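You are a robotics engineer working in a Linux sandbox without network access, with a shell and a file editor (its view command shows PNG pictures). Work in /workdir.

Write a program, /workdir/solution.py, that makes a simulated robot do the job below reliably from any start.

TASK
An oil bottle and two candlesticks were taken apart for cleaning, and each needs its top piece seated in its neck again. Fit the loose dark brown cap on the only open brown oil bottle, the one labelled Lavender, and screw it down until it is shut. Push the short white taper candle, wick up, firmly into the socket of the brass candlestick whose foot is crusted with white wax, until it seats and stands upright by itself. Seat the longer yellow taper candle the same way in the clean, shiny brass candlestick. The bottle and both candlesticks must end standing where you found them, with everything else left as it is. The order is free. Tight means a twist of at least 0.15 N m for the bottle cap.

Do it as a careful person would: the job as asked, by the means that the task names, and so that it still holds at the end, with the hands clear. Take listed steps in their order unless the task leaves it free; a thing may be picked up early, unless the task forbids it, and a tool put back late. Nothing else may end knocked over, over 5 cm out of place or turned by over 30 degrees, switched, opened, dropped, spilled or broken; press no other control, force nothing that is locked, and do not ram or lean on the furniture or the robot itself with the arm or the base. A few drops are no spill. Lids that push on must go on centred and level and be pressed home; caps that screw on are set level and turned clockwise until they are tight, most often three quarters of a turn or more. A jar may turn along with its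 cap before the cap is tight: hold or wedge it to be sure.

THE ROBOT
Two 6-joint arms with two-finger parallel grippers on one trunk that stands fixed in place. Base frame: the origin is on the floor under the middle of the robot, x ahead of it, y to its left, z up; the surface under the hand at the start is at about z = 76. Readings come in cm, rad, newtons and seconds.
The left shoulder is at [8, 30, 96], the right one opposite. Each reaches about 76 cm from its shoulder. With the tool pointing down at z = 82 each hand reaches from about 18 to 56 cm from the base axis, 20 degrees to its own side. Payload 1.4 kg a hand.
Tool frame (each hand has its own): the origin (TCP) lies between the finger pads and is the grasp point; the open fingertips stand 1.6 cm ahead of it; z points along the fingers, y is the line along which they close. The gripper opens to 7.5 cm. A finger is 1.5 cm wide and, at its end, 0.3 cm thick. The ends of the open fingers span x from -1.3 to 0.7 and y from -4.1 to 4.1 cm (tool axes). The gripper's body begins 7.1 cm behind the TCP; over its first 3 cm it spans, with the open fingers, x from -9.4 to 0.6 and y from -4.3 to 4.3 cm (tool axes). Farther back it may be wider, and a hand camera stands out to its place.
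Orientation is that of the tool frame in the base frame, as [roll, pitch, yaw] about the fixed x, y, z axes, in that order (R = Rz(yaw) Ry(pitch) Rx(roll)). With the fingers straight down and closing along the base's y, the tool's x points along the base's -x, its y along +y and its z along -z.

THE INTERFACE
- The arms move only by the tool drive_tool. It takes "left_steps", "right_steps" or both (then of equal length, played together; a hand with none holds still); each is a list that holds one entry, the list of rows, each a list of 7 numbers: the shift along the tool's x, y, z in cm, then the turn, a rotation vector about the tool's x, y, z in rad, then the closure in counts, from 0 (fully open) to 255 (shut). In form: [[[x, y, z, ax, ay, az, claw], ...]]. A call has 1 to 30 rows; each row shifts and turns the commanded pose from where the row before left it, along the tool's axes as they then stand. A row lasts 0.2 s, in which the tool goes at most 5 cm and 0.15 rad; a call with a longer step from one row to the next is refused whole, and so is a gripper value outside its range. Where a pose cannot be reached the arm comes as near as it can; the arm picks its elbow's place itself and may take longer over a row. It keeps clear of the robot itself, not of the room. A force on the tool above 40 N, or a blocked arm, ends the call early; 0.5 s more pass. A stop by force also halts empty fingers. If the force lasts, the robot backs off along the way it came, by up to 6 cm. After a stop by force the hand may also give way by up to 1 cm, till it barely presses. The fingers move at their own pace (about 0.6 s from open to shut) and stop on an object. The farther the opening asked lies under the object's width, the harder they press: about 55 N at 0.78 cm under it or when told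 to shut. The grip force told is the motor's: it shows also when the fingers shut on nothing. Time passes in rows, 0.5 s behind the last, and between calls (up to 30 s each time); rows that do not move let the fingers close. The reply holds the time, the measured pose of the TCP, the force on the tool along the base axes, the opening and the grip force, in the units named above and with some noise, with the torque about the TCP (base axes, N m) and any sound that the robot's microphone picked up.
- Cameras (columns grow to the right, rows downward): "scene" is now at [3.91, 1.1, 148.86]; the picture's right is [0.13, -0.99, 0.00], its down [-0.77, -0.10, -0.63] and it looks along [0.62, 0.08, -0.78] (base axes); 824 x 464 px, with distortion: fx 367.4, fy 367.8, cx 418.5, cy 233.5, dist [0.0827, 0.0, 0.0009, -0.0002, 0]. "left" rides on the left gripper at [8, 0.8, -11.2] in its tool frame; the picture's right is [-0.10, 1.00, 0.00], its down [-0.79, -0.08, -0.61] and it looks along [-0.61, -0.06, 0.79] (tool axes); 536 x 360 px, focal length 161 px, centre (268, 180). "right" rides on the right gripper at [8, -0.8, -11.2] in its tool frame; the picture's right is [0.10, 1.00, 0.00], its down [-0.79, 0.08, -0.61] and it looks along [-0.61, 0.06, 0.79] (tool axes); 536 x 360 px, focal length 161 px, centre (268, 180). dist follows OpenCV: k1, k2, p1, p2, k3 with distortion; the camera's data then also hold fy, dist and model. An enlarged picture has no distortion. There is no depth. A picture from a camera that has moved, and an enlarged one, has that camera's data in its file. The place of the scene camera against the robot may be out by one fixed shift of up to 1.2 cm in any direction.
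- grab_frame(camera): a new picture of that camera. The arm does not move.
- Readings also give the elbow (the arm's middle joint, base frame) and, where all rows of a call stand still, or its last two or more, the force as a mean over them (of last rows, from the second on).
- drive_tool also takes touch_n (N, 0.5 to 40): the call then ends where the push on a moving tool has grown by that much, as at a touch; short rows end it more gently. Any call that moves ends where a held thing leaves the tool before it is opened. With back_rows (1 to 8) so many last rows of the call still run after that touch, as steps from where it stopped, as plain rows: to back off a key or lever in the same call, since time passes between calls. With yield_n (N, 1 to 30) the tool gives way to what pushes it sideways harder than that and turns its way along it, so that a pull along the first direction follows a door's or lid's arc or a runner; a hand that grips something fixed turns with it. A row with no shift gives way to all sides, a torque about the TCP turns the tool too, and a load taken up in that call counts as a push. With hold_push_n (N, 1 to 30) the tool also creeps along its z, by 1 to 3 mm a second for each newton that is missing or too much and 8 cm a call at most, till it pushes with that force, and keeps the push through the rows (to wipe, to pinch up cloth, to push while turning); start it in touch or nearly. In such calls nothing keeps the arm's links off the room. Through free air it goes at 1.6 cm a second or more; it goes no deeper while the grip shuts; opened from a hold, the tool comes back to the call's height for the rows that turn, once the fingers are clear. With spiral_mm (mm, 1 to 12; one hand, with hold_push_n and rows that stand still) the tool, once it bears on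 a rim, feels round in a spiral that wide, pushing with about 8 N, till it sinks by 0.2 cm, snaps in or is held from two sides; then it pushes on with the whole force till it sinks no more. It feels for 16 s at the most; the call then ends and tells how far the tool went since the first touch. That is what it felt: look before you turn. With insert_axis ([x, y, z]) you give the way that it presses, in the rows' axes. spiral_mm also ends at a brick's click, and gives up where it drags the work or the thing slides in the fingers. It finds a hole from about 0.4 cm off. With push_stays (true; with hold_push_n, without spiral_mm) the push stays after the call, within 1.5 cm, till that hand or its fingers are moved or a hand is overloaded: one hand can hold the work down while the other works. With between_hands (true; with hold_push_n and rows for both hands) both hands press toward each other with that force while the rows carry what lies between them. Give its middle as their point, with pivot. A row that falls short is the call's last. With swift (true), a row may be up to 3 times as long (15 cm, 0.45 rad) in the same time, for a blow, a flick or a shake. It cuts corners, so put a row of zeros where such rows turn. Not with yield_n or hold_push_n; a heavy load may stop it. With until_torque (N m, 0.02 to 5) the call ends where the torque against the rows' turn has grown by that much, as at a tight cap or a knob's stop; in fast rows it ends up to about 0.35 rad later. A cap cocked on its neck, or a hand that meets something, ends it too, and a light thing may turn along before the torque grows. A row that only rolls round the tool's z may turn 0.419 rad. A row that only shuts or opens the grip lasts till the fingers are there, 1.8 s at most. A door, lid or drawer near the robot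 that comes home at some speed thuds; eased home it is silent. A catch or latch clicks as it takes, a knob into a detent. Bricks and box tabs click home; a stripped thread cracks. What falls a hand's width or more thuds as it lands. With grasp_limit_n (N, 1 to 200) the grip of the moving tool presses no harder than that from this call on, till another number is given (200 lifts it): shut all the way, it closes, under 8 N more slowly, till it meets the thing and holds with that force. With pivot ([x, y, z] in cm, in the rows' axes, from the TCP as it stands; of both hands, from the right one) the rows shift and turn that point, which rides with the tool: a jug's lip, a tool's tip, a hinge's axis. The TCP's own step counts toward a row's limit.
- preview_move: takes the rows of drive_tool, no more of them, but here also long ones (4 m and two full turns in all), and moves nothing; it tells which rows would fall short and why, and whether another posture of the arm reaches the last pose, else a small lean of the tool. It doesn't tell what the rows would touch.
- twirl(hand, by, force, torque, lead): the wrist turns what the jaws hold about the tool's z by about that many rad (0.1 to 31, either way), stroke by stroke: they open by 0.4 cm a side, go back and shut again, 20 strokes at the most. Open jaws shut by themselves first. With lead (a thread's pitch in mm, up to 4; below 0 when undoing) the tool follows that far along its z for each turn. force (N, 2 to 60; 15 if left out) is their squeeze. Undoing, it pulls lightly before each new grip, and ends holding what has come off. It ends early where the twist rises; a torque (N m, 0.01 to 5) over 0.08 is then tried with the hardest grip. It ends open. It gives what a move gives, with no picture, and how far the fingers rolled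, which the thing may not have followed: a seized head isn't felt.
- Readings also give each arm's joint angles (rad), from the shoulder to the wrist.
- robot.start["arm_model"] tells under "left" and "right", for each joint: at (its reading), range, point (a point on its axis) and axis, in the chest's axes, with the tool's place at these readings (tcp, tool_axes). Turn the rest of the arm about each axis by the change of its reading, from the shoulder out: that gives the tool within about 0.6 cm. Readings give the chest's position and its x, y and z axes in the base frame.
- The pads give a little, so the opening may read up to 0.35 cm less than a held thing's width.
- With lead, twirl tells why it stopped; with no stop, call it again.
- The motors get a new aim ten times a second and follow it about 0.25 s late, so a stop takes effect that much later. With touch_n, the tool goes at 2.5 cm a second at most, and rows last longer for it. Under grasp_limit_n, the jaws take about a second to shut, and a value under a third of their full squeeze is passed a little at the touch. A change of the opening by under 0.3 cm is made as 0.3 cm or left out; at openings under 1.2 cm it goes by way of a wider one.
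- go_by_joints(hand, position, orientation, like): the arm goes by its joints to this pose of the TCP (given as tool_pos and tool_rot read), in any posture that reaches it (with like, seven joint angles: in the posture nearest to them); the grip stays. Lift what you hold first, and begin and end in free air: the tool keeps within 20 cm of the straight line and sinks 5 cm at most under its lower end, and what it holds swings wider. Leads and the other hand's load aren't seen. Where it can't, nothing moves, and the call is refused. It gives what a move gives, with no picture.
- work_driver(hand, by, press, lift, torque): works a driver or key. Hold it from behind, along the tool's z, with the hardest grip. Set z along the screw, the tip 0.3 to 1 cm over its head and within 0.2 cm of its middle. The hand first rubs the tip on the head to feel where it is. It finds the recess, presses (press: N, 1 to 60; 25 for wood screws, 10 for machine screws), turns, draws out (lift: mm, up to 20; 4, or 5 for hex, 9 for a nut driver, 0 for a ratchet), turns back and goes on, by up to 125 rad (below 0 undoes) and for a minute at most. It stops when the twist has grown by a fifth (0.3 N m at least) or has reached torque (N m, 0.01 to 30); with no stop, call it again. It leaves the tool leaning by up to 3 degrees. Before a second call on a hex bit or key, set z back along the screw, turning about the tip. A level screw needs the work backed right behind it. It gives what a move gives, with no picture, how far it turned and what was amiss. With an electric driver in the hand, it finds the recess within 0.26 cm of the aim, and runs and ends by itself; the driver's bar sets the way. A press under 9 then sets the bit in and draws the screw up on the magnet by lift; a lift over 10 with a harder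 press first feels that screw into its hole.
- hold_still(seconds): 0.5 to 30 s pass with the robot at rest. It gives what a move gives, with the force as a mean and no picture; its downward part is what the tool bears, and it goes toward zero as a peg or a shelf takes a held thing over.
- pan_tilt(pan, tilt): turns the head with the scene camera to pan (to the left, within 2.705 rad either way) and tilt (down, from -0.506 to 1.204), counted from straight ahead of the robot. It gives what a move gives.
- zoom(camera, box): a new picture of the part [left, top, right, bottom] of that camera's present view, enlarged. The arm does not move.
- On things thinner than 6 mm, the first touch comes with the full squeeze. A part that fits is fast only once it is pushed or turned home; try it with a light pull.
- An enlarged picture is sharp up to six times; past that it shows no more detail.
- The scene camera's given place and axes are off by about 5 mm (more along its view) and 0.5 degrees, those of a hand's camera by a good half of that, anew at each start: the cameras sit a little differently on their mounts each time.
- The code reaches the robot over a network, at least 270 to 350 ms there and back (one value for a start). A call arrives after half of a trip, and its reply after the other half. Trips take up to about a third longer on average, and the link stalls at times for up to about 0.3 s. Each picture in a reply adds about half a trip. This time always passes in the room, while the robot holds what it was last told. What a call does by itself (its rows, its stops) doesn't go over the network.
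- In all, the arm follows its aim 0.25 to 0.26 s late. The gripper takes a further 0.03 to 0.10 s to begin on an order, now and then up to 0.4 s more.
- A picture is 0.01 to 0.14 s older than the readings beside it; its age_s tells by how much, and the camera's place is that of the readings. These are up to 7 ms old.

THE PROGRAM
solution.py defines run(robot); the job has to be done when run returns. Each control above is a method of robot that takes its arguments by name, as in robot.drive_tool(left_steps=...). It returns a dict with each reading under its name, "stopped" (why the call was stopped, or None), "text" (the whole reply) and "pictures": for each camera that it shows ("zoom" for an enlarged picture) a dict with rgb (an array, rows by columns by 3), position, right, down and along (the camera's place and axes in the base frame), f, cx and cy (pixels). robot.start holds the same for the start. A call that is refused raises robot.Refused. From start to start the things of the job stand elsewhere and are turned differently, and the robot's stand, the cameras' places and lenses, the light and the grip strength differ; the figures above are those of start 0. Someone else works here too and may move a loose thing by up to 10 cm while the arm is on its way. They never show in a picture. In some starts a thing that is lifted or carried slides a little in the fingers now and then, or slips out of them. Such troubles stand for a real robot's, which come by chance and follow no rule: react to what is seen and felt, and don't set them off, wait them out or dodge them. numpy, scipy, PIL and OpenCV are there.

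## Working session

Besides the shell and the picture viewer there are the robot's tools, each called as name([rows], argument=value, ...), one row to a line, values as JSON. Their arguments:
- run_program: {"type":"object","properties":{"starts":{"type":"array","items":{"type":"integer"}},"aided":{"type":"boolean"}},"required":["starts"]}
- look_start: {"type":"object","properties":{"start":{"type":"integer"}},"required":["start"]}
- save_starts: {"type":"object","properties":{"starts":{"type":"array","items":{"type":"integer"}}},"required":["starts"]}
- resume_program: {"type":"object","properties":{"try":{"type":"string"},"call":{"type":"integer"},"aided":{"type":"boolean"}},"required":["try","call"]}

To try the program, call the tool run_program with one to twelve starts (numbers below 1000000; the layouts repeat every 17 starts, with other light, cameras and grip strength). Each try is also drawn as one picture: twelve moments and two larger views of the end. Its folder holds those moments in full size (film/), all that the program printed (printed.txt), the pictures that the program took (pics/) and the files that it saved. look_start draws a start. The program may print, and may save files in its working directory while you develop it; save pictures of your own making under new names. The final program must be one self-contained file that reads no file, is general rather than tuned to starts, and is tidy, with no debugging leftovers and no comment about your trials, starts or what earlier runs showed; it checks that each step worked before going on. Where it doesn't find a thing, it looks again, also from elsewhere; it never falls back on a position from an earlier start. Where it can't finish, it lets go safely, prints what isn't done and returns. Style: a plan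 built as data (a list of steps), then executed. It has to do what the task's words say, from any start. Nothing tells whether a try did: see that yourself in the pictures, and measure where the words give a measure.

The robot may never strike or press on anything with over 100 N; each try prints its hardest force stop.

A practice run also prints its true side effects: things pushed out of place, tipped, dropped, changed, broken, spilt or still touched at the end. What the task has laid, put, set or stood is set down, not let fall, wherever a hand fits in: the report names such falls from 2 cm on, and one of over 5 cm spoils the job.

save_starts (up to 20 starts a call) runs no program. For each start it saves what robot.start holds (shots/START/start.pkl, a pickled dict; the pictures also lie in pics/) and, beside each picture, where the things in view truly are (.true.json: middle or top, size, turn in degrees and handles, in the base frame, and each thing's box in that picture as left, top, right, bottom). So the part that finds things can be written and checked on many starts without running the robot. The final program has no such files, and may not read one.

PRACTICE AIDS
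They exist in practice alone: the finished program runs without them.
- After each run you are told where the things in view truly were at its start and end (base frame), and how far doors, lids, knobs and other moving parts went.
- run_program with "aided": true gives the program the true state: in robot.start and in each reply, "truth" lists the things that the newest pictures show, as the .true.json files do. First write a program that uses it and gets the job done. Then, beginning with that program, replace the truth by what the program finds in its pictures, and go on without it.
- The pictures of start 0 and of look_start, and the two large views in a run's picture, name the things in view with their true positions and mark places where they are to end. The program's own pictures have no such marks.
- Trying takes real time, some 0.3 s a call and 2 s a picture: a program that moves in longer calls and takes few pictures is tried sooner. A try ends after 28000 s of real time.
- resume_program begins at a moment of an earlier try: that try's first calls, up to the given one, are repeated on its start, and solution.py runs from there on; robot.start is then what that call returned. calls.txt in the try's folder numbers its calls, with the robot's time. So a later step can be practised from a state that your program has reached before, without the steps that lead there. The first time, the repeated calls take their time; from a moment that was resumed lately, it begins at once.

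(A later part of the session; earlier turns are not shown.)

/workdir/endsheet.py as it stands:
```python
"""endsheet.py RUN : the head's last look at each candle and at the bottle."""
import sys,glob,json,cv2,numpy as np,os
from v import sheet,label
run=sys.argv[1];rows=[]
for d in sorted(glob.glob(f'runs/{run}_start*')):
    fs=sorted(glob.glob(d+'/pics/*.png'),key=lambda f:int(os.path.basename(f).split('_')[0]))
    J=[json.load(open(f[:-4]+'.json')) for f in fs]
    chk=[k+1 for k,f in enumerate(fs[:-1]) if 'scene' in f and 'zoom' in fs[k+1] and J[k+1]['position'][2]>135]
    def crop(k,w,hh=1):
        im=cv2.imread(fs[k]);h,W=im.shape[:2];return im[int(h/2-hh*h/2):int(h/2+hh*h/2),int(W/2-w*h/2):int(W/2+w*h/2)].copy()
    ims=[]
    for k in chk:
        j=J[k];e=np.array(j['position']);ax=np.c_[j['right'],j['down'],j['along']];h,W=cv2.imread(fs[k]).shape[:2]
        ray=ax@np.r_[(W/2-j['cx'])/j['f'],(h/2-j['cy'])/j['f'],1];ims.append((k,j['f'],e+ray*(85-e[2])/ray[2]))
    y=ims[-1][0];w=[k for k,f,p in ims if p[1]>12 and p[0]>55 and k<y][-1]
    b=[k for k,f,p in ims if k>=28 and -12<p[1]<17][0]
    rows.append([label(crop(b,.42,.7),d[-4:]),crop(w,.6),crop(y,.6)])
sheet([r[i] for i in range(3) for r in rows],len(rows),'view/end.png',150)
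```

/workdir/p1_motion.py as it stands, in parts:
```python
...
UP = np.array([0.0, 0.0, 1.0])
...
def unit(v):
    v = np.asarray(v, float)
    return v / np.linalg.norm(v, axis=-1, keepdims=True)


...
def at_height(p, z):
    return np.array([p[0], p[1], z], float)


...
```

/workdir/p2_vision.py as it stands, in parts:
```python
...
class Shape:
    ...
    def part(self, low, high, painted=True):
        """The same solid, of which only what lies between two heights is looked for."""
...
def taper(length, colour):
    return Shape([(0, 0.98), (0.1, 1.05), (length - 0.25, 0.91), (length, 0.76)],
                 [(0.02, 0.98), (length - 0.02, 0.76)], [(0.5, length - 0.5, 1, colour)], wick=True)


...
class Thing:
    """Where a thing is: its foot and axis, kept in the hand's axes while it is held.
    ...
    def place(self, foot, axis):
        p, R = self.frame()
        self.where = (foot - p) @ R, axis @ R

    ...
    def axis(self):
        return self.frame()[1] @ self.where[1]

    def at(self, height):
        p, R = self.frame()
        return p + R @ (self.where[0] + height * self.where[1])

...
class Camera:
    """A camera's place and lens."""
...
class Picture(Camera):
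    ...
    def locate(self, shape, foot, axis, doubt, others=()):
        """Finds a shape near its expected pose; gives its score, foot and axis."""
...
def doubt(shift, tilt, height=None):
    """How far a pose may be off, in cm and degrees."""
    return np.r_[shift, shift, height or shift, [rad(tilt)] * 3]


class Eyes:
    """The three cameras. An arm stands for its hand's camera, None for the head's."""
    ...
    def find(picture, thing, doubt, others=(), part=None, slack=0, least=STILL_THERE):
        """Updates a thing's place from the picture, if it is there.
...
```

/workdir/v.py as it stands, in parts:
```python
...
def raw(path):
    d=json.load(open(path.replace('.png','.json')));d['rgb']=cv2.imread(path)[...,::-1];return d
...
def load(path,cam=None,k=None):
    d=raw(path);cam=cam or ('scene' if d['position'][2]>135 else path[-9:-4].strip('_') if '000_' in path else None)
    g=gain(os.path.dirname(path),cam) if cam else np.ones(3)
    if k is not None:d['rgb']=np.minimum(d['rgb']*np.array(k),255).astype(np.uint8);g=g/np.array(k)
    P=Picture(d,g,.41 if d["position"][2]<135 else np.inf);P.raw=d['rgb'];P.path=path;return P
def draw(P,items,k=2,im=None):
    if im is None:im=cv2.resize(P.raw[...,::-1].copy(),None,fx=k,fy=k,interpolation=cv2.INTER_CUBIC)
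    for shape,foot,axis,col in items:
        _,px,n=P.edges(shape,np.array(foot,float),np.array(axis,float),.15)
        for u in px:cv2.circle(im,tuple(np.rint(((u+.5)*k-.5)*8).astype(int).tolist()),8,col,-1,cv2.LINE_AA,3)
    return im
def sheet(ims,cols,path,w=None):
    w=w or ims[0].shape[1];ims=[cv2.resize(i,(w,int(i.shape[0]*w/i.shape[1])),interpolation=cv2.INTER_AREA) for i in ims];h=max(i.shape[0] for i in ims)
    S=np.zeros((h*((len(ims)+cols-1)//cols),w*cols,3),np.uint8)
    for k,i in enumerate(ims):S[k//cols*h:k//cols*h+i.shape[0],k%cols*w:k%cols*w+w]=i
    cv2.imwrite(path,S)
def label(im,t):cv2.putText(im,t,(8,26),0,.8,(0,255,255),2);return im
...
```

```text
truly, at the end (base frame, cm): lavender oil bottle middle [41.8, -7.2, 80.0], turned -34.0 degrees; white taper candle middle [56.1, 17.0, 93.8], turned -39.0 degrees; waxy candlestick socket top [56.0, 17.0, 89.6], turned -88.0 degrees; yellow taper candle middle [56.0, -18.0, 96.1], turned 102.0 degrees; brass candlestick socket top [56.0, -18.0, 89.6], turned -97.0 degrees; marbled listen card middle [62.5, -56.5, 76.1], its own corners [[54.9, -52.4, 76.0], [55.9, -62.1, 76.0], [70.1, -60.6, 76.0], [69.1, -50.9, 76.0]], 100% lying open; renewal card middle [61.9, 54.9, 76.2], its own corners [[55.2, 60.3, 76.1], [54.5, 50.6, 76.1], [68.6, 49.5, 76.1], [69.4, 59.2, 76.1]], 100% lying open; thaw card middle [62.0, 55.0, 76.0], its own corners [[55.3, 60.4, 76.0], [54.5, 50.7, 76.0], [68.6, 49.5, 76.0], [69.5, 59.2, 76.0]], 100% lying open; pink stone middle [63.0, 55.0, 77.0], turned -74.0 degrees; trust card middle [62.0, -42.6, 76.9], its own corners [[54.8, -37.9, 76.8], [55.0, -47.5, 76.8], [69.2, -47.3, 76.9], [69.0, -37.6, 76.9]], 100% lying open; moss card middle [62.0, -42.5, 76.8],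 its own corners [[54.8, -37.8, 76.8], [55.0, -47.5, 76.8], [69.2, -47.2, 76.8], [69.0, -37.5, 76.8]], 100% lying open; breeze card middle [62.0, -42.5, 76.8], its own corners [[54.7, -37.9, 76.7], [55.0, -47.5, 76.7], [69.2, -47.1, 76.7], [68.9, -37.5, 76.7]], 100% lying open; orchard card middle [62.0, -42.5, 76.7], its own corners [[54.8, -37.8, 76.7], [55.0, -47.5, 76.7], [69.2, -47.2, 76.7], [69.0, -37.5, 76.7]], 100% lying open; gate card middle [62.0, -42.5, 76.7], its own corners [[54.9, -37.8, 76.6], [55.0, -47.4, 76.6], [69.2, -47.2, 76.6], [69.1, -37.5, 76.6]], 100% lying open; tide card middle [62.0, -42.5, 76.6], its own corners [[54.8, -37.8, 76.6], [55.0, -47.5, 76.6], [69.2, -47.2, 76.6], [69.0, -37.5, 76.6]], 100% lying open; ember card middle [61.9, -42.5, 76.5], its own corners [[54.8, -37.7, 76.4], [54.9, -47.4, 76.4], [69.1, -47.2, 76.5], [69.0, -37.5, 76.4]], 100% lying open
truly, parts that move: lighter trigger slides from 0 (shut) to 9 (open) mm: -0 at the start, -0 to -0 on the way, -0 at the end
capping the oil bottle: lift the bottle
capping the oil bottle: hand it over
capping the oil bottle: lift the cap
capping the oil bottle: fit the cap
capping the oil bottle: screw it tight
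The cap is down and takes a twist of 0.56 N m.
capping the oil bottle: take the bottle back
capping the oil bottle: put it back
capping the oil bottle: check it
seating the white candle: lay it ready
seating the white candle: lift it
seating the white candle: seat it
seating the white candle: check it
seating the yellow candle: lay it ready
seating the yellow candle: lift it
seating the yellow candle: seat it
seating the yellow candle: check it
clearing the hands: park
All done.

start 412006: the program ran to its end; ended at 463 s after 230 calls; force stops 0; side effects: none; picture: runs/046_start412006/film.png
truly, at the start (base frame, cm): lavender oil bottle middle [45.8, 2.7, 80.0], turned 159.0 degrees; white taper candle middle [45.7, 25.0, 77.0], turned -90.0 degrees; waxy candlestick socket top [61.0, 17.0, 89.6], turned -89.0 degrees; yellow taper candle middle [43.5, -26.0, 77.0], turned -90.0 degrees; brass candlestick socket top [61.0, -18.0, 89.6], turned -97.0 degrees; bottle cap middle [44.0, 8.0, 77.1], turned -90.0 degrees; brass candlestick middle [61.0, -18.0, 83.9], turned -90.0 degrees; waxy candlestick middle [61.0, 17.0, 83.9], turned -90.0 degrees; shelter card middle [66.4, 41.1, 76.2], its own corners [[59.0, 45.5, 76.1], [59.6, 35.8, 76.1], [73.8, 36.7, 76.1], [73.2, 46.4, 76.1]], 100% lying open; purple stone middle [67.5, 41.0, 77.0], turned 145.0 degrees; trust card middle [67.0, -42.6, 76.9], its own corners [[59.8, -37.9, 76.8], [60.0, -47.5, 76.8], [74.2, -47.3, 76.9], [74.0, -37.6, 76.9]], 100% lying open; renewal card middle [66.9, 54.9, 76.2], its own corners [[60.2, 60.3, 76.1], [59.5, 50.6, 76.1], [73.6, 49.5, 76.1], [74.4, 59.2, 76.1]], 100% lying open; marbled begin card middle [66.4, -4.1, 76.1], its own corners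 [[60.5, 2.1, 76.0], [58.4, -7.4, 76.0], [72.3, -10.4, 76.0], [74.3, -0.9, 76.1]], 100% lying open; pink stone middle [68.0, 55.0, 77.0], turned -74.0 degrees; marbled listen card middle [67.5, -56.5, 76.1], its own corners [[59.9, -52.4, 76.0], [60.9, -62.1, 76.0], [75.1, -60.6, 76.0], [74.1, -50.9, 76.0]], 100% lying open; marbled breathe card middle [69.4, -2.7, 76.0], its own corners [[61.7, 1.1, 76.0], [63.1, -8.5, 76.0], [77.1, -6.5, 76.0], [75.7, 3.1, 76.0]], 100% lying open
truly, at the end (base frame, cm): lavender oil bottle middle [45.2, 2.7, 80.0], turned 156.0 degrees; white taper candle middle [60.9, 17.0, 93.8], turned 82.0 degrees; waxy candlestick socket top [61.0, 17.0, 89.6], turned -88.0 degrees; yellow taper candle middle [61.1, -18.0, 96.1], turned 81.0 degrees; brass candlestick socket top [61.0, -18.0, 89.6], turned -97.0 degrees
truly, parts that move: lighter trigger slides from 0 (shut) to 9 (open) mm: -0 at the start, -0 to -0 on the way, -0 at the end
capping the oil bottle: lift the bottle
capping the oil bottle: hand it over
capping the oil bottle: lift the cap
capping the oil bottle: fit the cap
capping the oil bottle: screw it tight
The cap is down and takes a twist of 0.43 N m.
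capping the oil bottle: take the bottle back
capping the oil bottle: put it back
capping the oil bottle: check it
seating the white candle: lay it ready
seating the white candle: lift it
seating the white candle: seat it
seating the white candle: check it
seating the yellow candle: lay it ready
seating the yellow candle: lift it
seating the yellow candle: the right arm was stopped: stopped in row 5 (right hand): the held thing left the tool; the commanded pose is now the measured one
seating the yellow candle: lift it
seating the yellow candle: seat it
seating the yellow candle: check it
clearing the hands: park
All done.

start 412007: the program ran to its end; ended at 410 s after 210 calls; force stops 0; side effects: none; picture: runs/046_start412007/film.png
truly, at the start (base frame, cm): lavender oil bottle middle [45.3, 10.9, 80.0], turned -37.0 degrees; white taper candle middle [45.7, 35.0, 77.0], turned -90.0 degrees; waxy candlestick socket top [61.0, 27.0, 89.6], turned -89.0 degrees; yellow taper candle middle [43.5, -16.0, 77.0], turned -90.0 degrees; brass candlestick socket top [61.0, -8.0, 89.6], turned -97.0 degrees; bottle cap middle [44.0, 18.0, 77.1], turned -90.0 degrees; waxy candlestick middle [61.0, 27.0, 83.9], turned -90.0 degrees; trust card middle [67.0, -32.6, 76.9], its own corners [[59.8, -27.9, 76.8], [60.0, -37.5, 76.8], [74.2, -37.3, 76.9], [74.0, -27.6, 76.9]], 100% lying open; moss card middle [67.0, -32.5, 76.8], its own corners [[59.8, -27.8, 76.8], [60.0, -37.5, 76.8], [74.2, -37.2, 76.8], [74.0, -27.5, 76.8]], 100% lying open; ember card middle [66.9, -32.5, 76.5], its own corners [[59.8, -27.7, 76.4], [59.9, -37.4, 76.4], [74.1, -37.2, 76.5], [74.0, -27.5, 76.4]], 100% lying open; frost card middle [67.0, -32.5, 76.3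], its own corners [[59.8, -27.7, 76.2], [60.0, -37.4, 76.2], [74.2, -37.2, 76.2], [74.0, -27.5, 76.2]], 100% lying open; brass candlestick middle [61.0, -8.0, 83.9], turned -90.0 degrees; marbled listen card middle [67.5, -46.5, 76.1], its own corners [[59.9, -42.4, 76.0], [60.9, -52.1, 76.0], [75.1, -50.6, 76.0], [74.1, -40.9, 76.0]], 100% lying open; shelter card middle [66.4, 51.1, 76.2], its own corners [[59.0, 55.5, 76.1], [59.6, 45.8, 76.1], [73.8, 46.7, 76.1], [73.2, 56.4, 76.1]], 100% lying open; purple stone middle [67.5, 51.0, 77.0], turned 145.0 degrees; marbled begin card middle [66.4, 5.9, 76.1], its own corners [[60.5, 12.1, 76.0], [58.4, 2.6, 76.0], [72.3, -0.4, 76.0], [74.3, 9.1, 76.1]], 100% lying open
truly, at the end (base frame, cm): lavender oil bottle middle [44.8, 11.0, 80.0], turned -43.0 degrees; white taper candle middle [61.1, 27.0, 93.8], turned 63.0 degrees; waxy candlestick socket top [61.0, 27.0, 89.6], turned -88.0 degrees; yellow taper candle middle [61.1, -8.0, 96.1], turned -170.0 degrees; brass candlestick socket top [61.0, -8.0, 89.6], turned -97.0 degrees
capping the oil bottle: lift the bottle
capping the oil bottle: hand it over
capping the oil bottle: lift the cap
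capping the oil bottle: fit the cap
capping the oil bottle: screw it tight
The cap is down and takes a twist of 0.62 N m.
capping the oil bottle: take the bottle back
capping the oil bottle: put it back
capping the oil bottle: check it
seating the white candle: lay it ready
seating the white candle: lift it
seating the white candle: seat it
seating the white candle: check it
seating the yellow candle: lay it ready
seating the yellow candle: lift it
seating the yellow candle: seat it
seating the yellow candle: check it
clearing the hands: park
All done.

start 412008: the program ran to its end; ended at 458 s after 223 calls; force stops 0; side effects: none; picture: runs/046_start412008/film.png
truly, at the start (base frame, cm): lavender oil bottle middle [49.4, 7.1, 80.0], turned -166.0 degrees; white taper candle middle [45.7, 30.0, 77.0], turned -90.0 degrees; waxy candlestick socket top [61.0, 22.0, 89.6], turned -89.0 degrees; yellow taper candle middle [43.5, -21.0, 77.0], turned -90.0 degrees; brass candlestick socket top [61.0, -13.0, 89.6], turned -97.0 degrees; bottle cap middle [44.0, 13.0, 77.1], turned -90.0 degrees; waxy candlestick middle [61.0, 22.0, 83.9], turned -90.0 degrees; brass candlestick middle [61.0, -13.0, 83.9], turned -90.0 degrees; trust card middle [67.0, -37.6, 76.9], its own corners [[59.8, -32.9, 76.8], [60.0, -42.5, 76.8], [74.2, -42.3, 76.9], [74.0, -32.6, 76.9]], 100% lying open; shelter card middle [66.4, 46.1, 76.2], its own corners [[59.0, 50.5, 76.1], [59.6, 40.8, 76.1], [73.8, 41.7, 76.1], [73.2, 51.4, 76.1]], 100% lying open; marbled listen card middle [67.5, -51.5, 76.1], its own corners [[59.9, -47.4, 76.0], [60.9, -57.1, 76.0], [75.1, -55.6, 76.0], [74.1, -45.9, 76.0]], 100% lying open; marbled begin card middle [66.4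, 0.9, 76.1], its own corners [[60.5, 7.1, 76.0], [58.4, -2.4, 76.0], [72.3, -5.4, 76.0], [74.3, 4.1, 76.1]], 100% lying open; renewal card middle [66.9, 59.9, 76.2], its own corners [[60.2, 65.3, 76.1], [59.5, 55.6, 76.1], [73.6, 54.5, 76.1], [74.4, 64.2, 76.1]], 100% lying open; marbled breathe card middle [69.4, 2.3, 76.0], its own corners [[61.7, 6.1, 76.0], [63.1, -3.5, 76.0], [77.1, -1.5, 76.0], [75.7, 8.1, 76.0]], 100% lying open; pink stone middle [68.0, 60.0, 77.0], turned -74.0 degrees; candle lighter middle [80.7, -36.2, 76.9], turned -90.0 degrees
truly, at the end (base frame, cm): lavender oil bottle middle [48.8, 7.2, 80.0], turned -174.0 degrees; white taper candle middle [61.1, 22.0, 93.8], turned 74.0 degrees; waxy candlestick socket top [61.0, 22.0, 89.6], turned -88.0 degrees; yellow taper candle middle [61.1, -13.0, 96.1], turned 37.0 degrees; brass candlestick socket top [61.0, -13.0, 89.6], turned -97.0 degrees
capping the oil bottle: lift the bottle
capping the oil bottle: hand it over
capping the oil bottle: lift the cap
capping the oil bottle: fit the cap
capping the oil bottle: screw it tight
The cap is down and takes a twist of 0.49 N m.
capping the oil bottle: take the bottle back
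capping the oil bottle: put it back
capping the oil bottle: check it
seating the white candle: lay it ready
seating the white candle: the white candle is not seen where it was
seating the white candle: lay it ready
seating the white candle: lift it
seating the white candle: seat it
seating the white candle: check it
seating the yellow candle: lay it ready
seating the yellow candle: lift it
seating the yellow candle: seat it
seating the yellow candle: check it
clearing the hands: park
All done.

start 412009: the program ran to its end; ended at 454 s after 225 calls; force stops 0; side effects: none; picture: runs/046_start412009/film.png
truly, at the start (base frame, cm): lavender oil bottle middle [47.6, -4.9, 80.0], turned -12.0 degrees; white taper candle middle [45.7, 25.0, 77.0], turned -90.0 degrees; waxy candlestick socket top [61.0, 17.0, 89.6], turned -89.0 degrees; yellow taper candle middle [43.5, -26.0, 77.0], turned -90.0 degrees; brass candlestick socket top [61.0, -18.0, 89.6], turned -97.0 degrees; bottle cap middle [44.0, 8.0, 77.1], turned -90.0 degrees; brass candlestick middle [61.0, -18.0, 83.9], turned -90.0 degrees; waxy candlestick middle [61.0, 17.0, 83.9], turned -90.0 degrees; shelter card middle [66.4, 41.1, 76.2], its own corners [[59.0, 45.5, 76.1], [59.6, 35.8, 76.1], [73.8, 36.7, 76.1], [73.2, 46.4, 76.1]], 100% lying open; rain card middle [66.5, 40.9, 76.1], its own corners [[59.1, 45.3, 76.1], [59.7, 35.6, 76.1], [73.9, 36.6, 76.1], [73.2, 46.3, 76.1]], 100% lying open; purple stone middle [67.5, 41.0, 77.0], turned 145.0 degrees; trust card middle [67.0, -42.6, 76.9], its own corners [[59.8, -37.9, 76.8], [60.0, -47.5, 76.8], [74.2, -47.3, 76.9], [74.0, -37.6, 76.9]], 100% lying open; renewal card middle [66.9, 54.9, 76.2], its own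 corners [[60.2, 60.3, 76.1], [59.5, 50.6, 76.1], [73.6, 49.5, 76.1], [74.4, 59.2, 76.1]], 100% lying open; marbled begin card middle [66.4, -4.1, 76.1], its own corners [[60.5, 2.1, 76.0], [58.4, -7.4, 76.0], [72.3, -10.4, 76.0], [74.3, -0.9, 76.1]], 100% lying open; pink stone middle [68.0, 55.0, 77.0], turned -74.0 degrees; marbled listen card middle [67.5, -56.5, 76.1], its own corners [[59.9, -52.4, 76.0], [60.9, -62.1, 76.0], [75.1, -60.6, 76.0], [74.1, -50.9, 76.0]], 100% lying open
truly, at the end (base frame, cm): lavender oil bottle middle [46.8, -4.7, 80.0], turned -14.0 degrees; white taper candle middle [61.1, 17.0, 93.8], turned 61.0 degrees; waxy candlestick socket top [61.0, 17.0, 89.6], turned -88.0 degrees; yellow taper candle middle [61.0, -18.0, 96.1], turned 97.0 degrees; brass candlestick socket top [61.0, -18.0, 89.6], turned -97.0 degrees
truly, parts that move: lighter trigger slides from 0 (shut) to 9 (open) mm: -0 at the start, -0 to -0 on the way, -0 at the end
capping the oil bottle: lift the bottle
capping the oil bottle: hand it over
capping the oil bottle: lift the cap
capping the oil bottle: fit the cap
capping the oil bottle: screw it tight
The cap is down and takes a twist of 0.47 N m.
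capping the oil bottle: take the bottle back
capping the oil bottle: put it back
capping the oil bottle: check it
seating the white candle: lay it ready
seating the white candle: the fingers shut to 0.0 cm, not on the white candle
seating the white candle: lay it ready
seating the white candle: lift it
seating the white candle: seat it
seating the white candle: check it
seating the yellow candle: lay it ready
seating the yellow candle: lift it
seating the yellow candle: seat it
seating the yellow candle: check it
clearing the hands: park
All done.

start 412010: the program ran to its end; ended at 506 s after 239 calls; force stops 0; side effects: none; picture: runs/046_start412010/film.png
truly, at the start (base frame, cm): lavender oil bottle middle [51.7, -3.5, 80.0], turned -14.0 degrees; white taper candle middle [45.7, 25.0, 77.0], turned -90.0 degrees; waxy candlestick socket top [61.0, 17.0, 89.6], turned -89.0 degrees; yellow taper candle middle [43.5, -26.0, 77.0], turned -90.0 degrees; brass candlestick socket top [61.0, -18.0, 89.6], turned -97.0 degrees; bottle cap middle [44.0, 8.0, 77.1], turned -90.0 degrees; brass candlestick middle [61.0, -18.0, 83.9], turned -90.0 degrees; waxy candlestick middle [61.0, 17.0, 83.9], turned -90.0 degrees; shelter card middle [66.4, 41.1, 76.2], its own corners [[59.0, 45.5, 76.1], [59.6, 35.8, 76.1], [73.8, 36.7, 76.1], [73.2, 46.4, 76.1]], 100% lying open; purple stone middle [67.5, 41.0, 77.0], turned 145.0 degrees; trust card middle [67.0, -42.6, 76.9], its own corners [[59.8, -37.9, 76.8], [60.0, -47.5, 76.8], [74.2, -47.3, 76.9], [74.0, -37.6, 76.9]], 100% lying open; marbled begin card middle [66.4, -4.1, 76.1], its own corners [[60.5, 2.1, 76.0], [58.4, -7.4, 76.0], [72.3, -10.4, 76.0], [74.3, -0.9, 76.1]],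 100% lying open; renewal card middle [66.9, 54.9, 76.2], its own corners [[60.2, 60.3, 76.1], [59.5, 50.6, 76.1], [73.6, 49.5, 76.1], [74.4, 59.2, 76.1]], 100% lying open; pink stone middle [68.0, 55.0, 77.0], turned -74.0 degrees; marbled listen card middle [67.5, -56.5, 76.1], its own corners [[59.9, -52.4, 76.0], [60.9, -62.1, 76.0], [75.1, -60.6, 76.0], [74.1, -50.9, 76.0]], 100% lying open; marbled breathe card middle [69.4, -2.7, 76.0], its own corners [[61.7, 1.1, 76.0], [63.1, -8.5, 76.0], [77.1, -6.5, 76.0], [75.7, 3.1, 76.0]], 100% lying open
truly, at the end (base frame, cm): lavender oil bottle middle [50.9, -3.1, 80.0], turned -25.0 degrees; white taper candle middle [61.1, 17.0, 93.8], turned 81.0 degrees; waxy candlestick socket top [61.0, 17.0, 89.6], turned -88.0 degrees; yellow taper candle middle [60.8, -18.1, 96.1], turned -71.0 degrees; brass candlestick socket top [60.8, -18.0, 89.6], turned -97.0 degrees
truly, parts that move: lighter trigger slides from 0 (shut) to 9 (open) mm: -0 at the start, -0 to -0 on the way, -0 at the end
capping the oil bottle: lift the bottle
capping the oil bottle: hand it over
capping the oil bottle: lift the cap
capping the oil bottle: fit the cap
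capping the oil bottle: screw it tight
The cap is down and takes a twist of 0.42 N m.
capping the oil bottle: take the bottle back
capping the oil bottle: put it back
capping the oil bottle: check it
seating the white candle: lay it ready
seating the white candle: lift it
seating the white candle: seat it
seating the white candle: check it
seating the yellow candle: lay it ready
seating the yellow candle: the yellow candle is not seen where it was
seating the yellow candle: lay it ready
seating the yellow candle: lift it
seating the yellow candle: the right arm was stopped: stopped in row 5 (right hand): the held thing left the tool; the commanded pose is now the measured one
seating the yellow candle: lift it
seating the yellow candle: seat it
seating the yellow candle: check it
clearing the hands: park
All done.
```

```bash
cd /workdir && cp solution.py old/solution_046.py && python3 endsheet.py 046; for s in 830007 412004 412009; do ls runs/046_start$s/pics | grep png | tr '\n' ' ' | sed 's/_zoom.png//g'; echo; done; sed -n 38,56p runs/046_start830007/calls.txt
```

```text
000_left.png 000_right.png 000_scene.png 010_scene.png 011 012 013 014 016 017 019 024 026 037 040 050 053 067_scene.png 068 069 070 071 072 073 074 076 077 079_scene.png 080 081 082 083 084 087_scene.png 088 089 090 091 092 095 096 097 098 099 104_scene.png 105 106 107 108 109 110 111 112 113 116_scene.png 117 118 119 120 121 123_scene.png 124 125 126 127 128 131 132 133 134 135 140_scene.png 141 142 143 144 145 146 147 148 149 152_scene.png 153 154 155 156 157 159_scene.png 160 161 162 163 164 166 167 169 170 171 175_scene.png 176 177 178 179 180 181 182 183 184 186_scene.png 187 188 189 190 191 193_scene.png 194 195 196 197 198 200 201 202 203 204 209_scene.png 210 211 212 213 214 215 216 217 218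 220_scene.png 221 222 223 224 225 227_scene.png 228 229 230 231 232 234 235 236 237 238 244 246 262_scene.png 263 264 265 266 267 268 269 270 271 272 275 277 291 293 299 302 316_scene.png 317 319_scene.png 320 321 322 323 324 325 326 327 330 332 344 347 353 355 370_scene.png 371 
000_left.png 000_right.png 000_scene.png 010_scene.png 011 012 013 014 016 017 019 025 028 038 041 051 054 064 067 074 078 096 113 124 129 131 139 147_scene.png 148 150_scene.png 151 152 153 154 157 160 172 175 181 184 194_scene.png 195 196 197 198 201 203 210 212 228_scene.png 229 231_scene.png 232 233 236 238 244_scene.png 245 246 247 248 251 253 260 262 275_scene.png 276 
000_left.png 000_right.png 000_scene.png 010_scene.png 011 012 013 014 016 017 019 024 026 037 040 050 053 063 066 073 077 095 112 123 128 130 139 147_scene.png 148 150_scene.png 151 152 153 154 157 160 167_scene.png 168 169 170 171 174 177 189 192 198 201 215_scene.png 216 218_scene.png 219 220 223 225 236 239 244 246 261_scene.png 262 
38 88.5 s zoom
39 92.4 s drive_tool
40 92.7 s zoom
41 94.7 s drive_tool
42 96.8 s drive_tool
43 100.0 s drive_tool
44 104.9 s drive_tool
45 108.0 s drive_tool
46 109.5 s drive_tool
47 111.9 s drive_tool
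48 116.8 s drive_tool
49 120.9 s drive_tool
50 122.2 s pan_tilt
51 122.5 s grab_frame
52 123.0 s zoom
53 124.0 s zoom
54 125.3 s zoom
55 126.3 s zoom
56 127.7 s zoom
```

View /workdir/view/end.png

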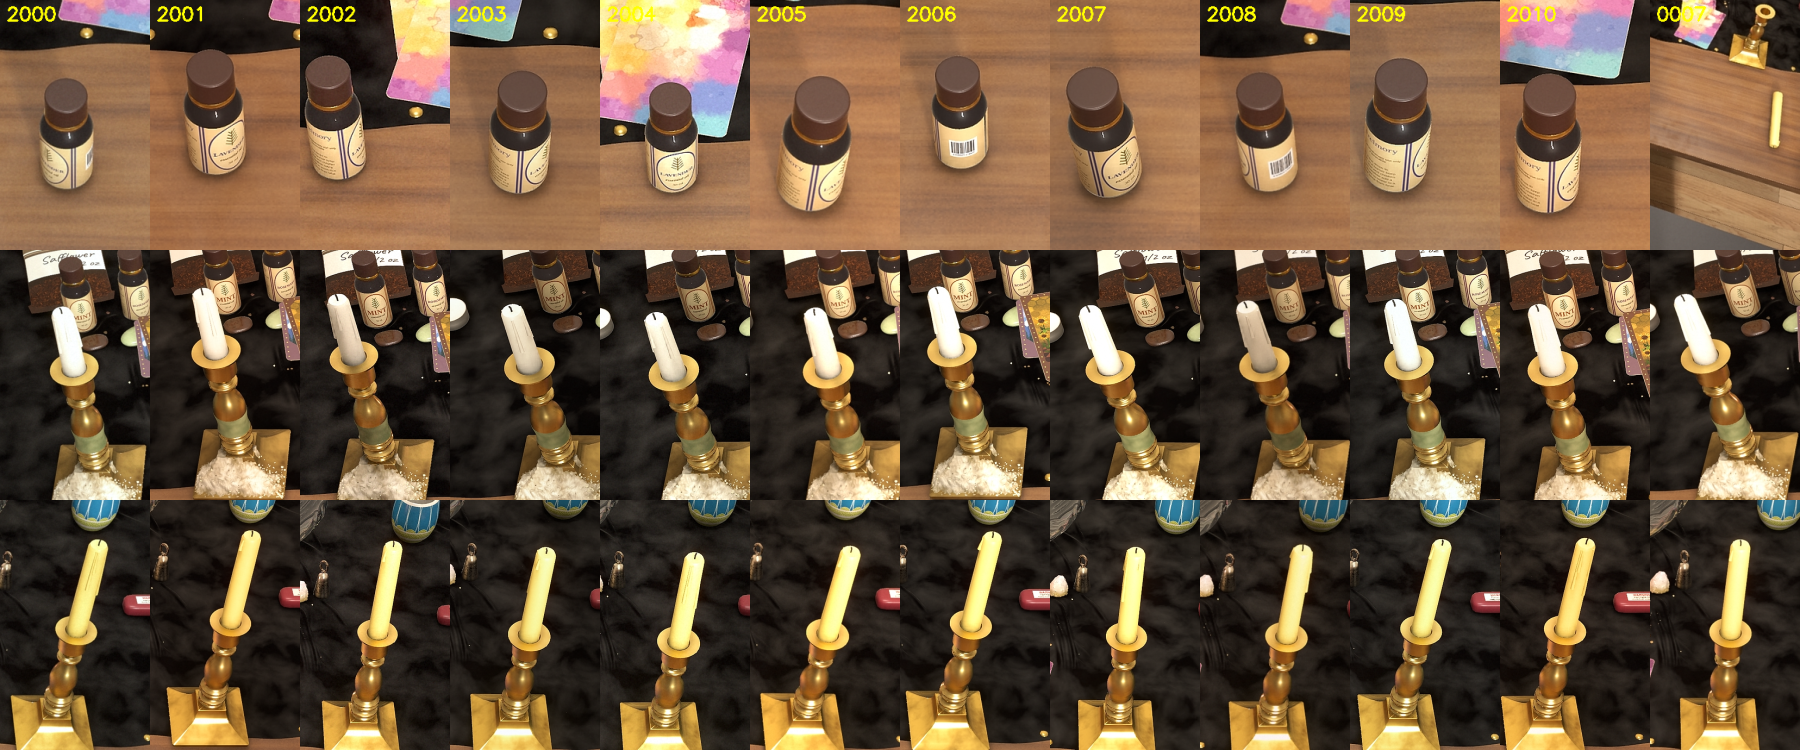

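View /workdir/runs/046_start830007/film.png

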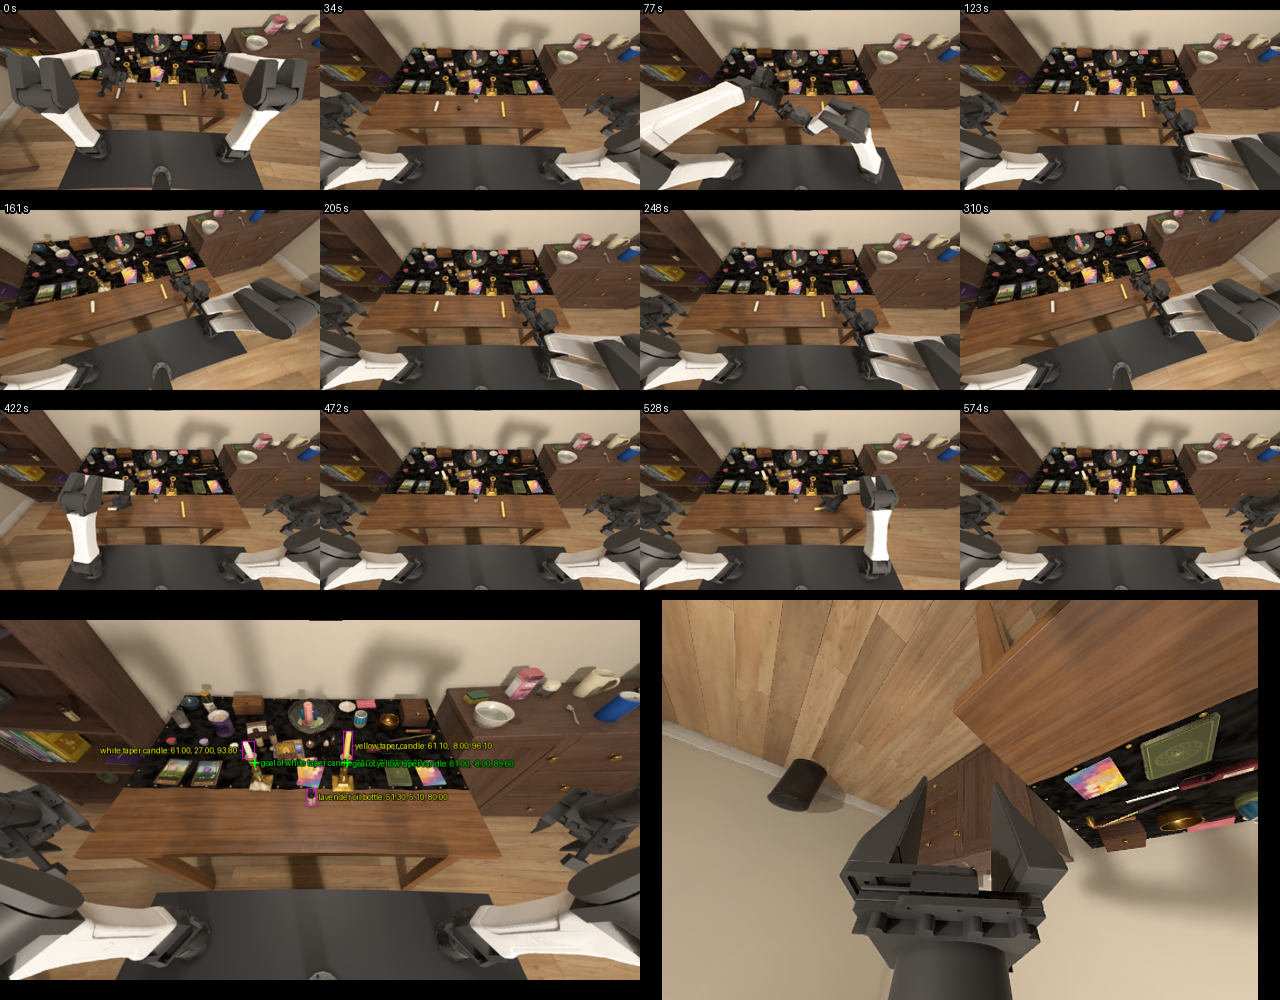

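```bash
cd /workdir && cat > t21.py <<'E'
from v import *
L=[('412004',n) for n in ('172','175','181','184','195','196','201','203','210','212')]+[('412009',n) for n in ('157','160','168','174')]+[('830007',n) for n in ('050','053')]
sheet([label(cv2.imread(f'runs/046_start{s}/pics/{n}_zoom.png'),s+' '+n) for s,n in L],4,'view/a.png',450)
E
python3 t21.py; grep -n "" runs/046_start412004/calls.txt | sed -n 135,165p | cut -d: -f2 | tr '\n' ';'
```

```text
135 270.4 s drive_tool;136 272.7 s drive_tool;137 274.8 s drive_tool;138 277.2 s drive_tool;139 278.5 s drive_tool;140 285.4 s drive_tool;141 287.8 s drive_tool;142 288.1 s zoom;143 291.9 s drive_tool;144 292.2 s zoom;145 293.8 s drive_tool;146 295.6 s drive_tool;147 297.6 s drive_tool;148 303.6 s drive_tool;149 306.4 s drive_tool;150 306.8 s zoom;151 310.4 s drive_tool;152 310.7 s zoom;153 312.6 s drive_tool;154 319.8 s drive_tool;155 322.0 s drive_tool;156 324.2 s drive_tool;157 325.9 s drive_tool;158 328.4 s drive_tool;159 331.9 s drive_tool;160 333.2 s pan_tilt;161 333.7 s grab_frame;162 334.2 s zoom;163 335.3 s zoom;164 336.4 s zoom;165 337.7 s zoom;
```

View /workdir/view/a.png

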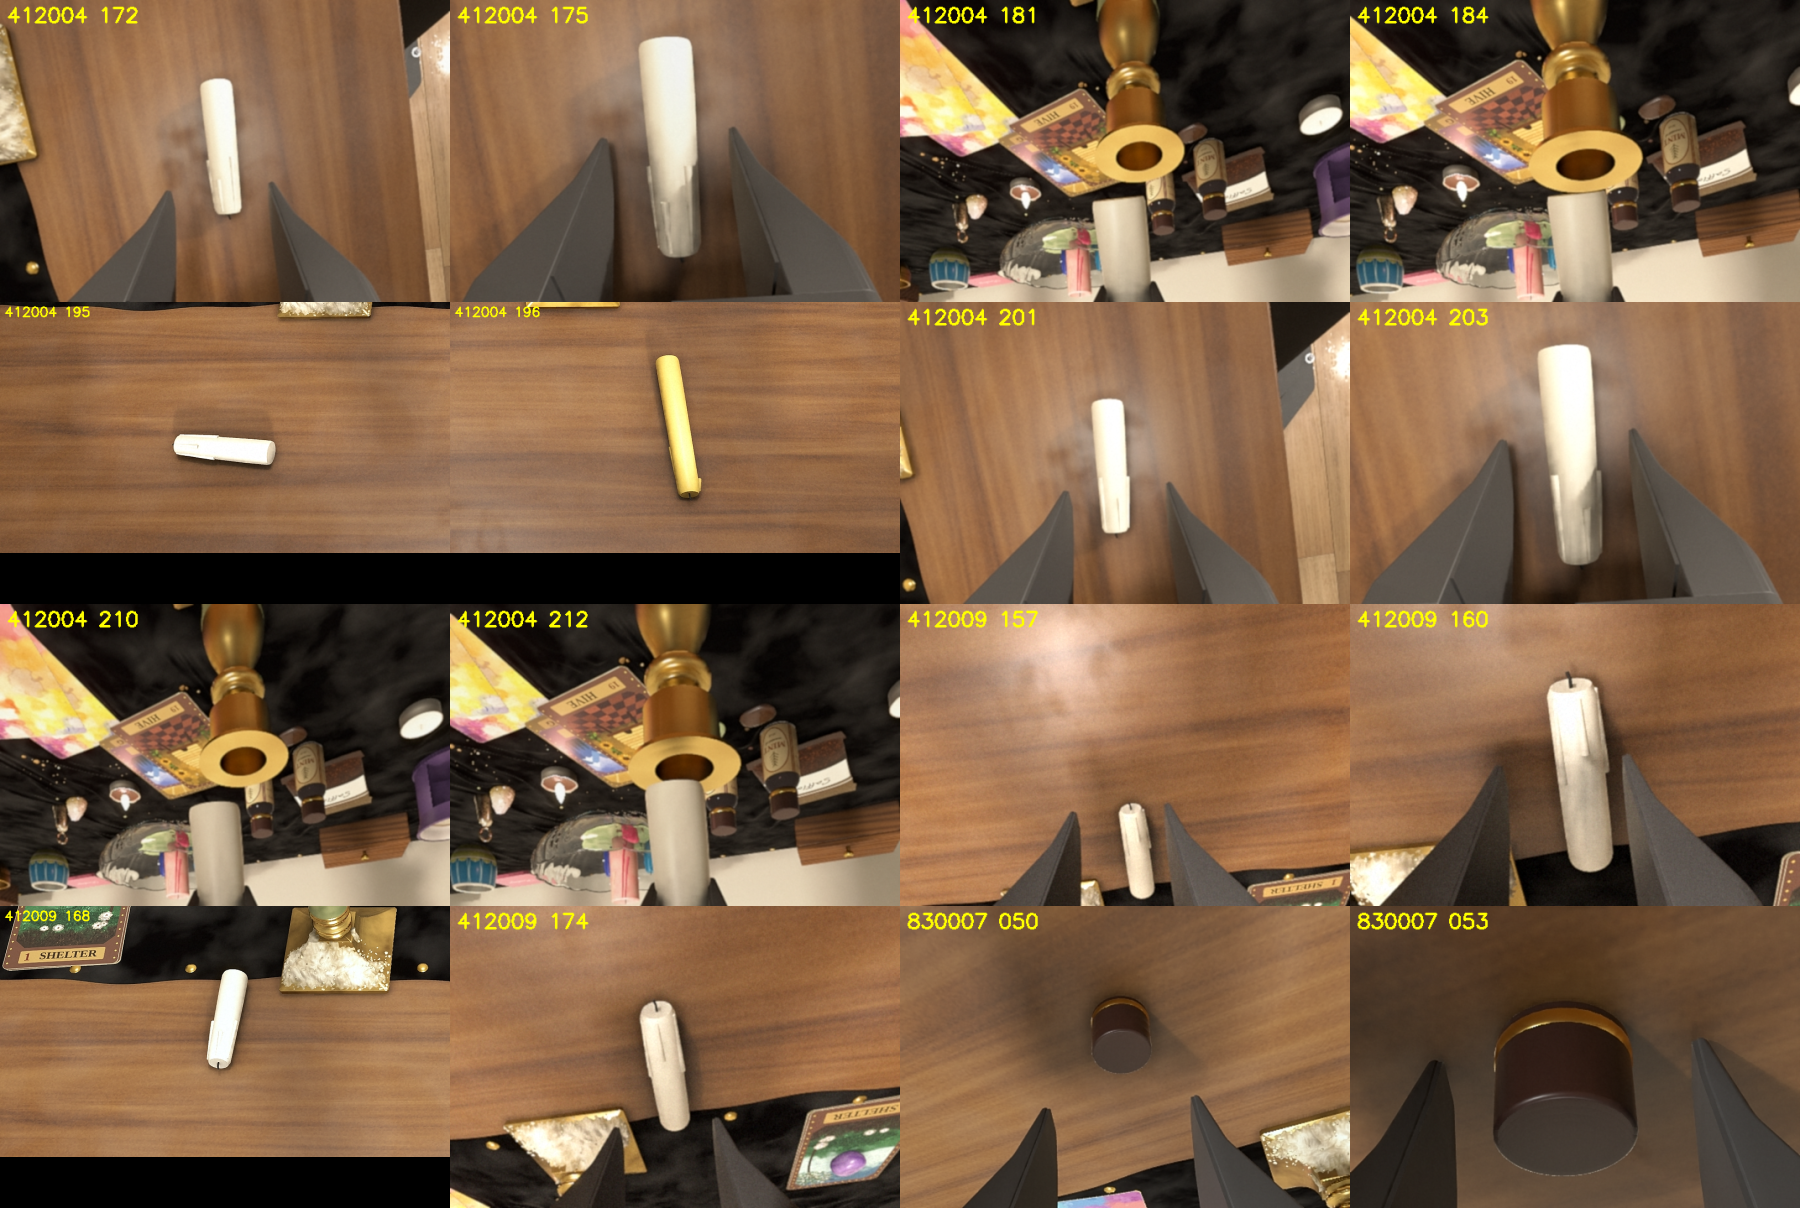

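```bash
cd /workdir && cat > t22.py <<'E'
from v import *
W=taper(8.5,'white');LOW=W.part(0,3.3,painted=False)
MOUNT=np.array([8,.8,-11.2]);c0=Camera(raw('start0/pics/000_left.png'));R0=Rotation.from_euler('xyz',[-3.134,0.002,-3.142]).as_matrix()
def tcp(P):
    R=P.axes@(R0.T@c0.axes).T;return P.eye-R@MOUNT,R
ims=[];rng=np.random.default_rng(0)
d='runs/046_start412004/pics/'
for n1,n2,n3 in (('175','181','184'),('203','210','212')):
    P=load(d+n1+'_zoom.png','left');p,R=tcp(P);ax=unit(at_height(-R[:,0],0))
    s,f,a=P.locate(W,p-.75*UP-4.7*ax,ax,doubt(1,4));print(n1,round(s,2),(f-p)@R,a@R)
    w=(f-p)@R,a@R
    P1=load(d+n2+'_zoom.png','left');p1,R1=tcp(P1);P2=load(d+n3+'_zoom.png','left');p2,R2=tcp(P2)
    for k in range(5):
        f0=p1+R1@(w[0]*[1,0,1]+rng.normal(0,.15,3));a0=unit(R1@(w[1]*[1,0,1]))
        s,f,a=P1.locate(LOW,f0,a0,doubt(.7,6));t=Thing('w',W);t.place(f0,a0);Eyes.find(P1,t,doubt(.7,6),part=LOW,slack=.5,least=-1)
        w2=(t.at(0)-p1)@R1,t.axis@R1
        s2,f2,a2=P2.locate(LOW,p2+R2@w2[0],R2@w2[1],doubt(.12,2));print('  ',round(s,2),(f-p1)@R1,a@R1,'kept',w2[0],'second',round(s2,2),(f2-p2)@R2)
    ims+=[draw(P1,[(LOW,f,a,(0,255,0)),(LOW,t.at(0),t.axis,(0,0,255))]),draw(P2,[(LOW,f2,a2,(0,255,0))])]
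d='runs/046_start412009/pics/'
P=load(d+'157_zoom.png','left');p,R=tcp(P);ax=unit(at_height(R[:,0],0));P2=load(d+'160_zoom.png','left');p2,R2=tcp(P2);print(p,R[:,2],p2,R2[:,2])
for k in range(4):
    s,f,a=P.locate(W,np.array([45.7,25,77.05])+4.25*np.array([1,0,0])+rng.normal(0,.3,3),np.array([-1.,0,0]),doubt(2.4,4));print(round(s,2),f+4.25*a,a)
ims.append(draw(P,[(W,f,a,(0,255,0))]))
for dz in (0,-1,-2):
    s,f2,a2=P2.locate(W,p2-(.75-dz)*UP-4.25*a,a,doubt(.4 if dz==0 else 1.5,3));print('second',round(s,2),f2+4.25*a2,a2)
ims.append(draw(P2,[(W,f2,a2,(0,255,0))]))
sheet(ims,2,'view/a.png',700)
E
python3 t22.py
```

```text
175 0.85 [ 3.74 -0.01  3.24] [-0.86 -0.01 -0.5 ]
   0.68 [ 3.83 -0.27  2.51] [-0.89  0.02 -0.46] kept [ 3.68 -0.31  3.  ] second 0.44 [ 3.7  -0.36  2.99]
   0.66 [ 3.83 -0.27  2.5 ] [-0.89  0.02 -0.46] kept [ 3.68 -0.31  2.99] second 0.44 [ 3.71 -0.35  2.98]
   0.65 [ 4.3  -0.27  2.61] [-0.88  0.03 -0.48] kept [ 4.17 -0.31  3.11] second 0.25 [ 4.19 -0.35  3.09]
   0.65 [ 4.3  -0.27  2.66] [-0.88  0.02 -0.47] kept [ 4.16 -0.31  3.16] second 0.24 [ 4.17 -0.36  3.15]
   0.69 [ 4.26 -0.28  2.59] [-0.88  0.03 -0.47] kept [ 4.13 -0.32  3.09] second 0.27 [ 4.13 -0.36  3.07]
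203 0.85 [ 3.54 -0.07  3.14] [-0.86 -0.   -0.51]
   0.74 [ 3.74 -0.21  2.82] [-0.86 -0.   -0.5 ] kept [ 3.63 -0.23  3.18] second 0.51 [ 3.65 -0.26  3.16]
   0.74 [ 3.74 -0.21  2.82] [-0.86 -0.   -0.5 ] kept [ 3.65 -0.23  3.11] second 0.55 [ 3.66 -0.25  3.1 ]
   0.74 [ 3.74 -0.21  2.83] [-0.86 -0.   -0.5 ] kept [ 3.65 -0.23  3.11] second 0.55 [ 3.66 -0.25  3.1 ]
   0.73 [ 3.75 -0.2   2.79] [-0.86 -0.01 -0.51] kept [ 3.68 -0.22  3.01] second 0.62 [ 3.69 -0.24  2.99]
   0.74 [ 3.73 -0.21  2.85] [-0.87 -0.   -0.5 ] kept [ 3.61 -0.24  3.25] second 0.5 [ 3.63 -0.27  3.23]
[46.21 24.89 83.89] [ 0.01 -0.   -1.  ] [52.06 24.89 79.62] [ 0.   -0.01 -1.  ]
0.69 [51.83 25.12 78.88] [-1.   -0.03 -0.01]
0.7 [51.92 25.11 78.8 ] [-1.   -0.03 -0.01]
0.69 [51.84 25.12 78.88] [-1.   -0.03 -0.01]
0.7 [52.1  25.1  78.68] [-1.   -0.03 -0.  ]
second 0.56 [52.31 25.32 78.57] [-1.   -0.03  0.03]
second 0.75 [53.33 25.24 77.62] [-1.   -0.04  0.02]
second 0.77 [53.23 25.24 77.66] [-1.   -0.04  0.  ]
```

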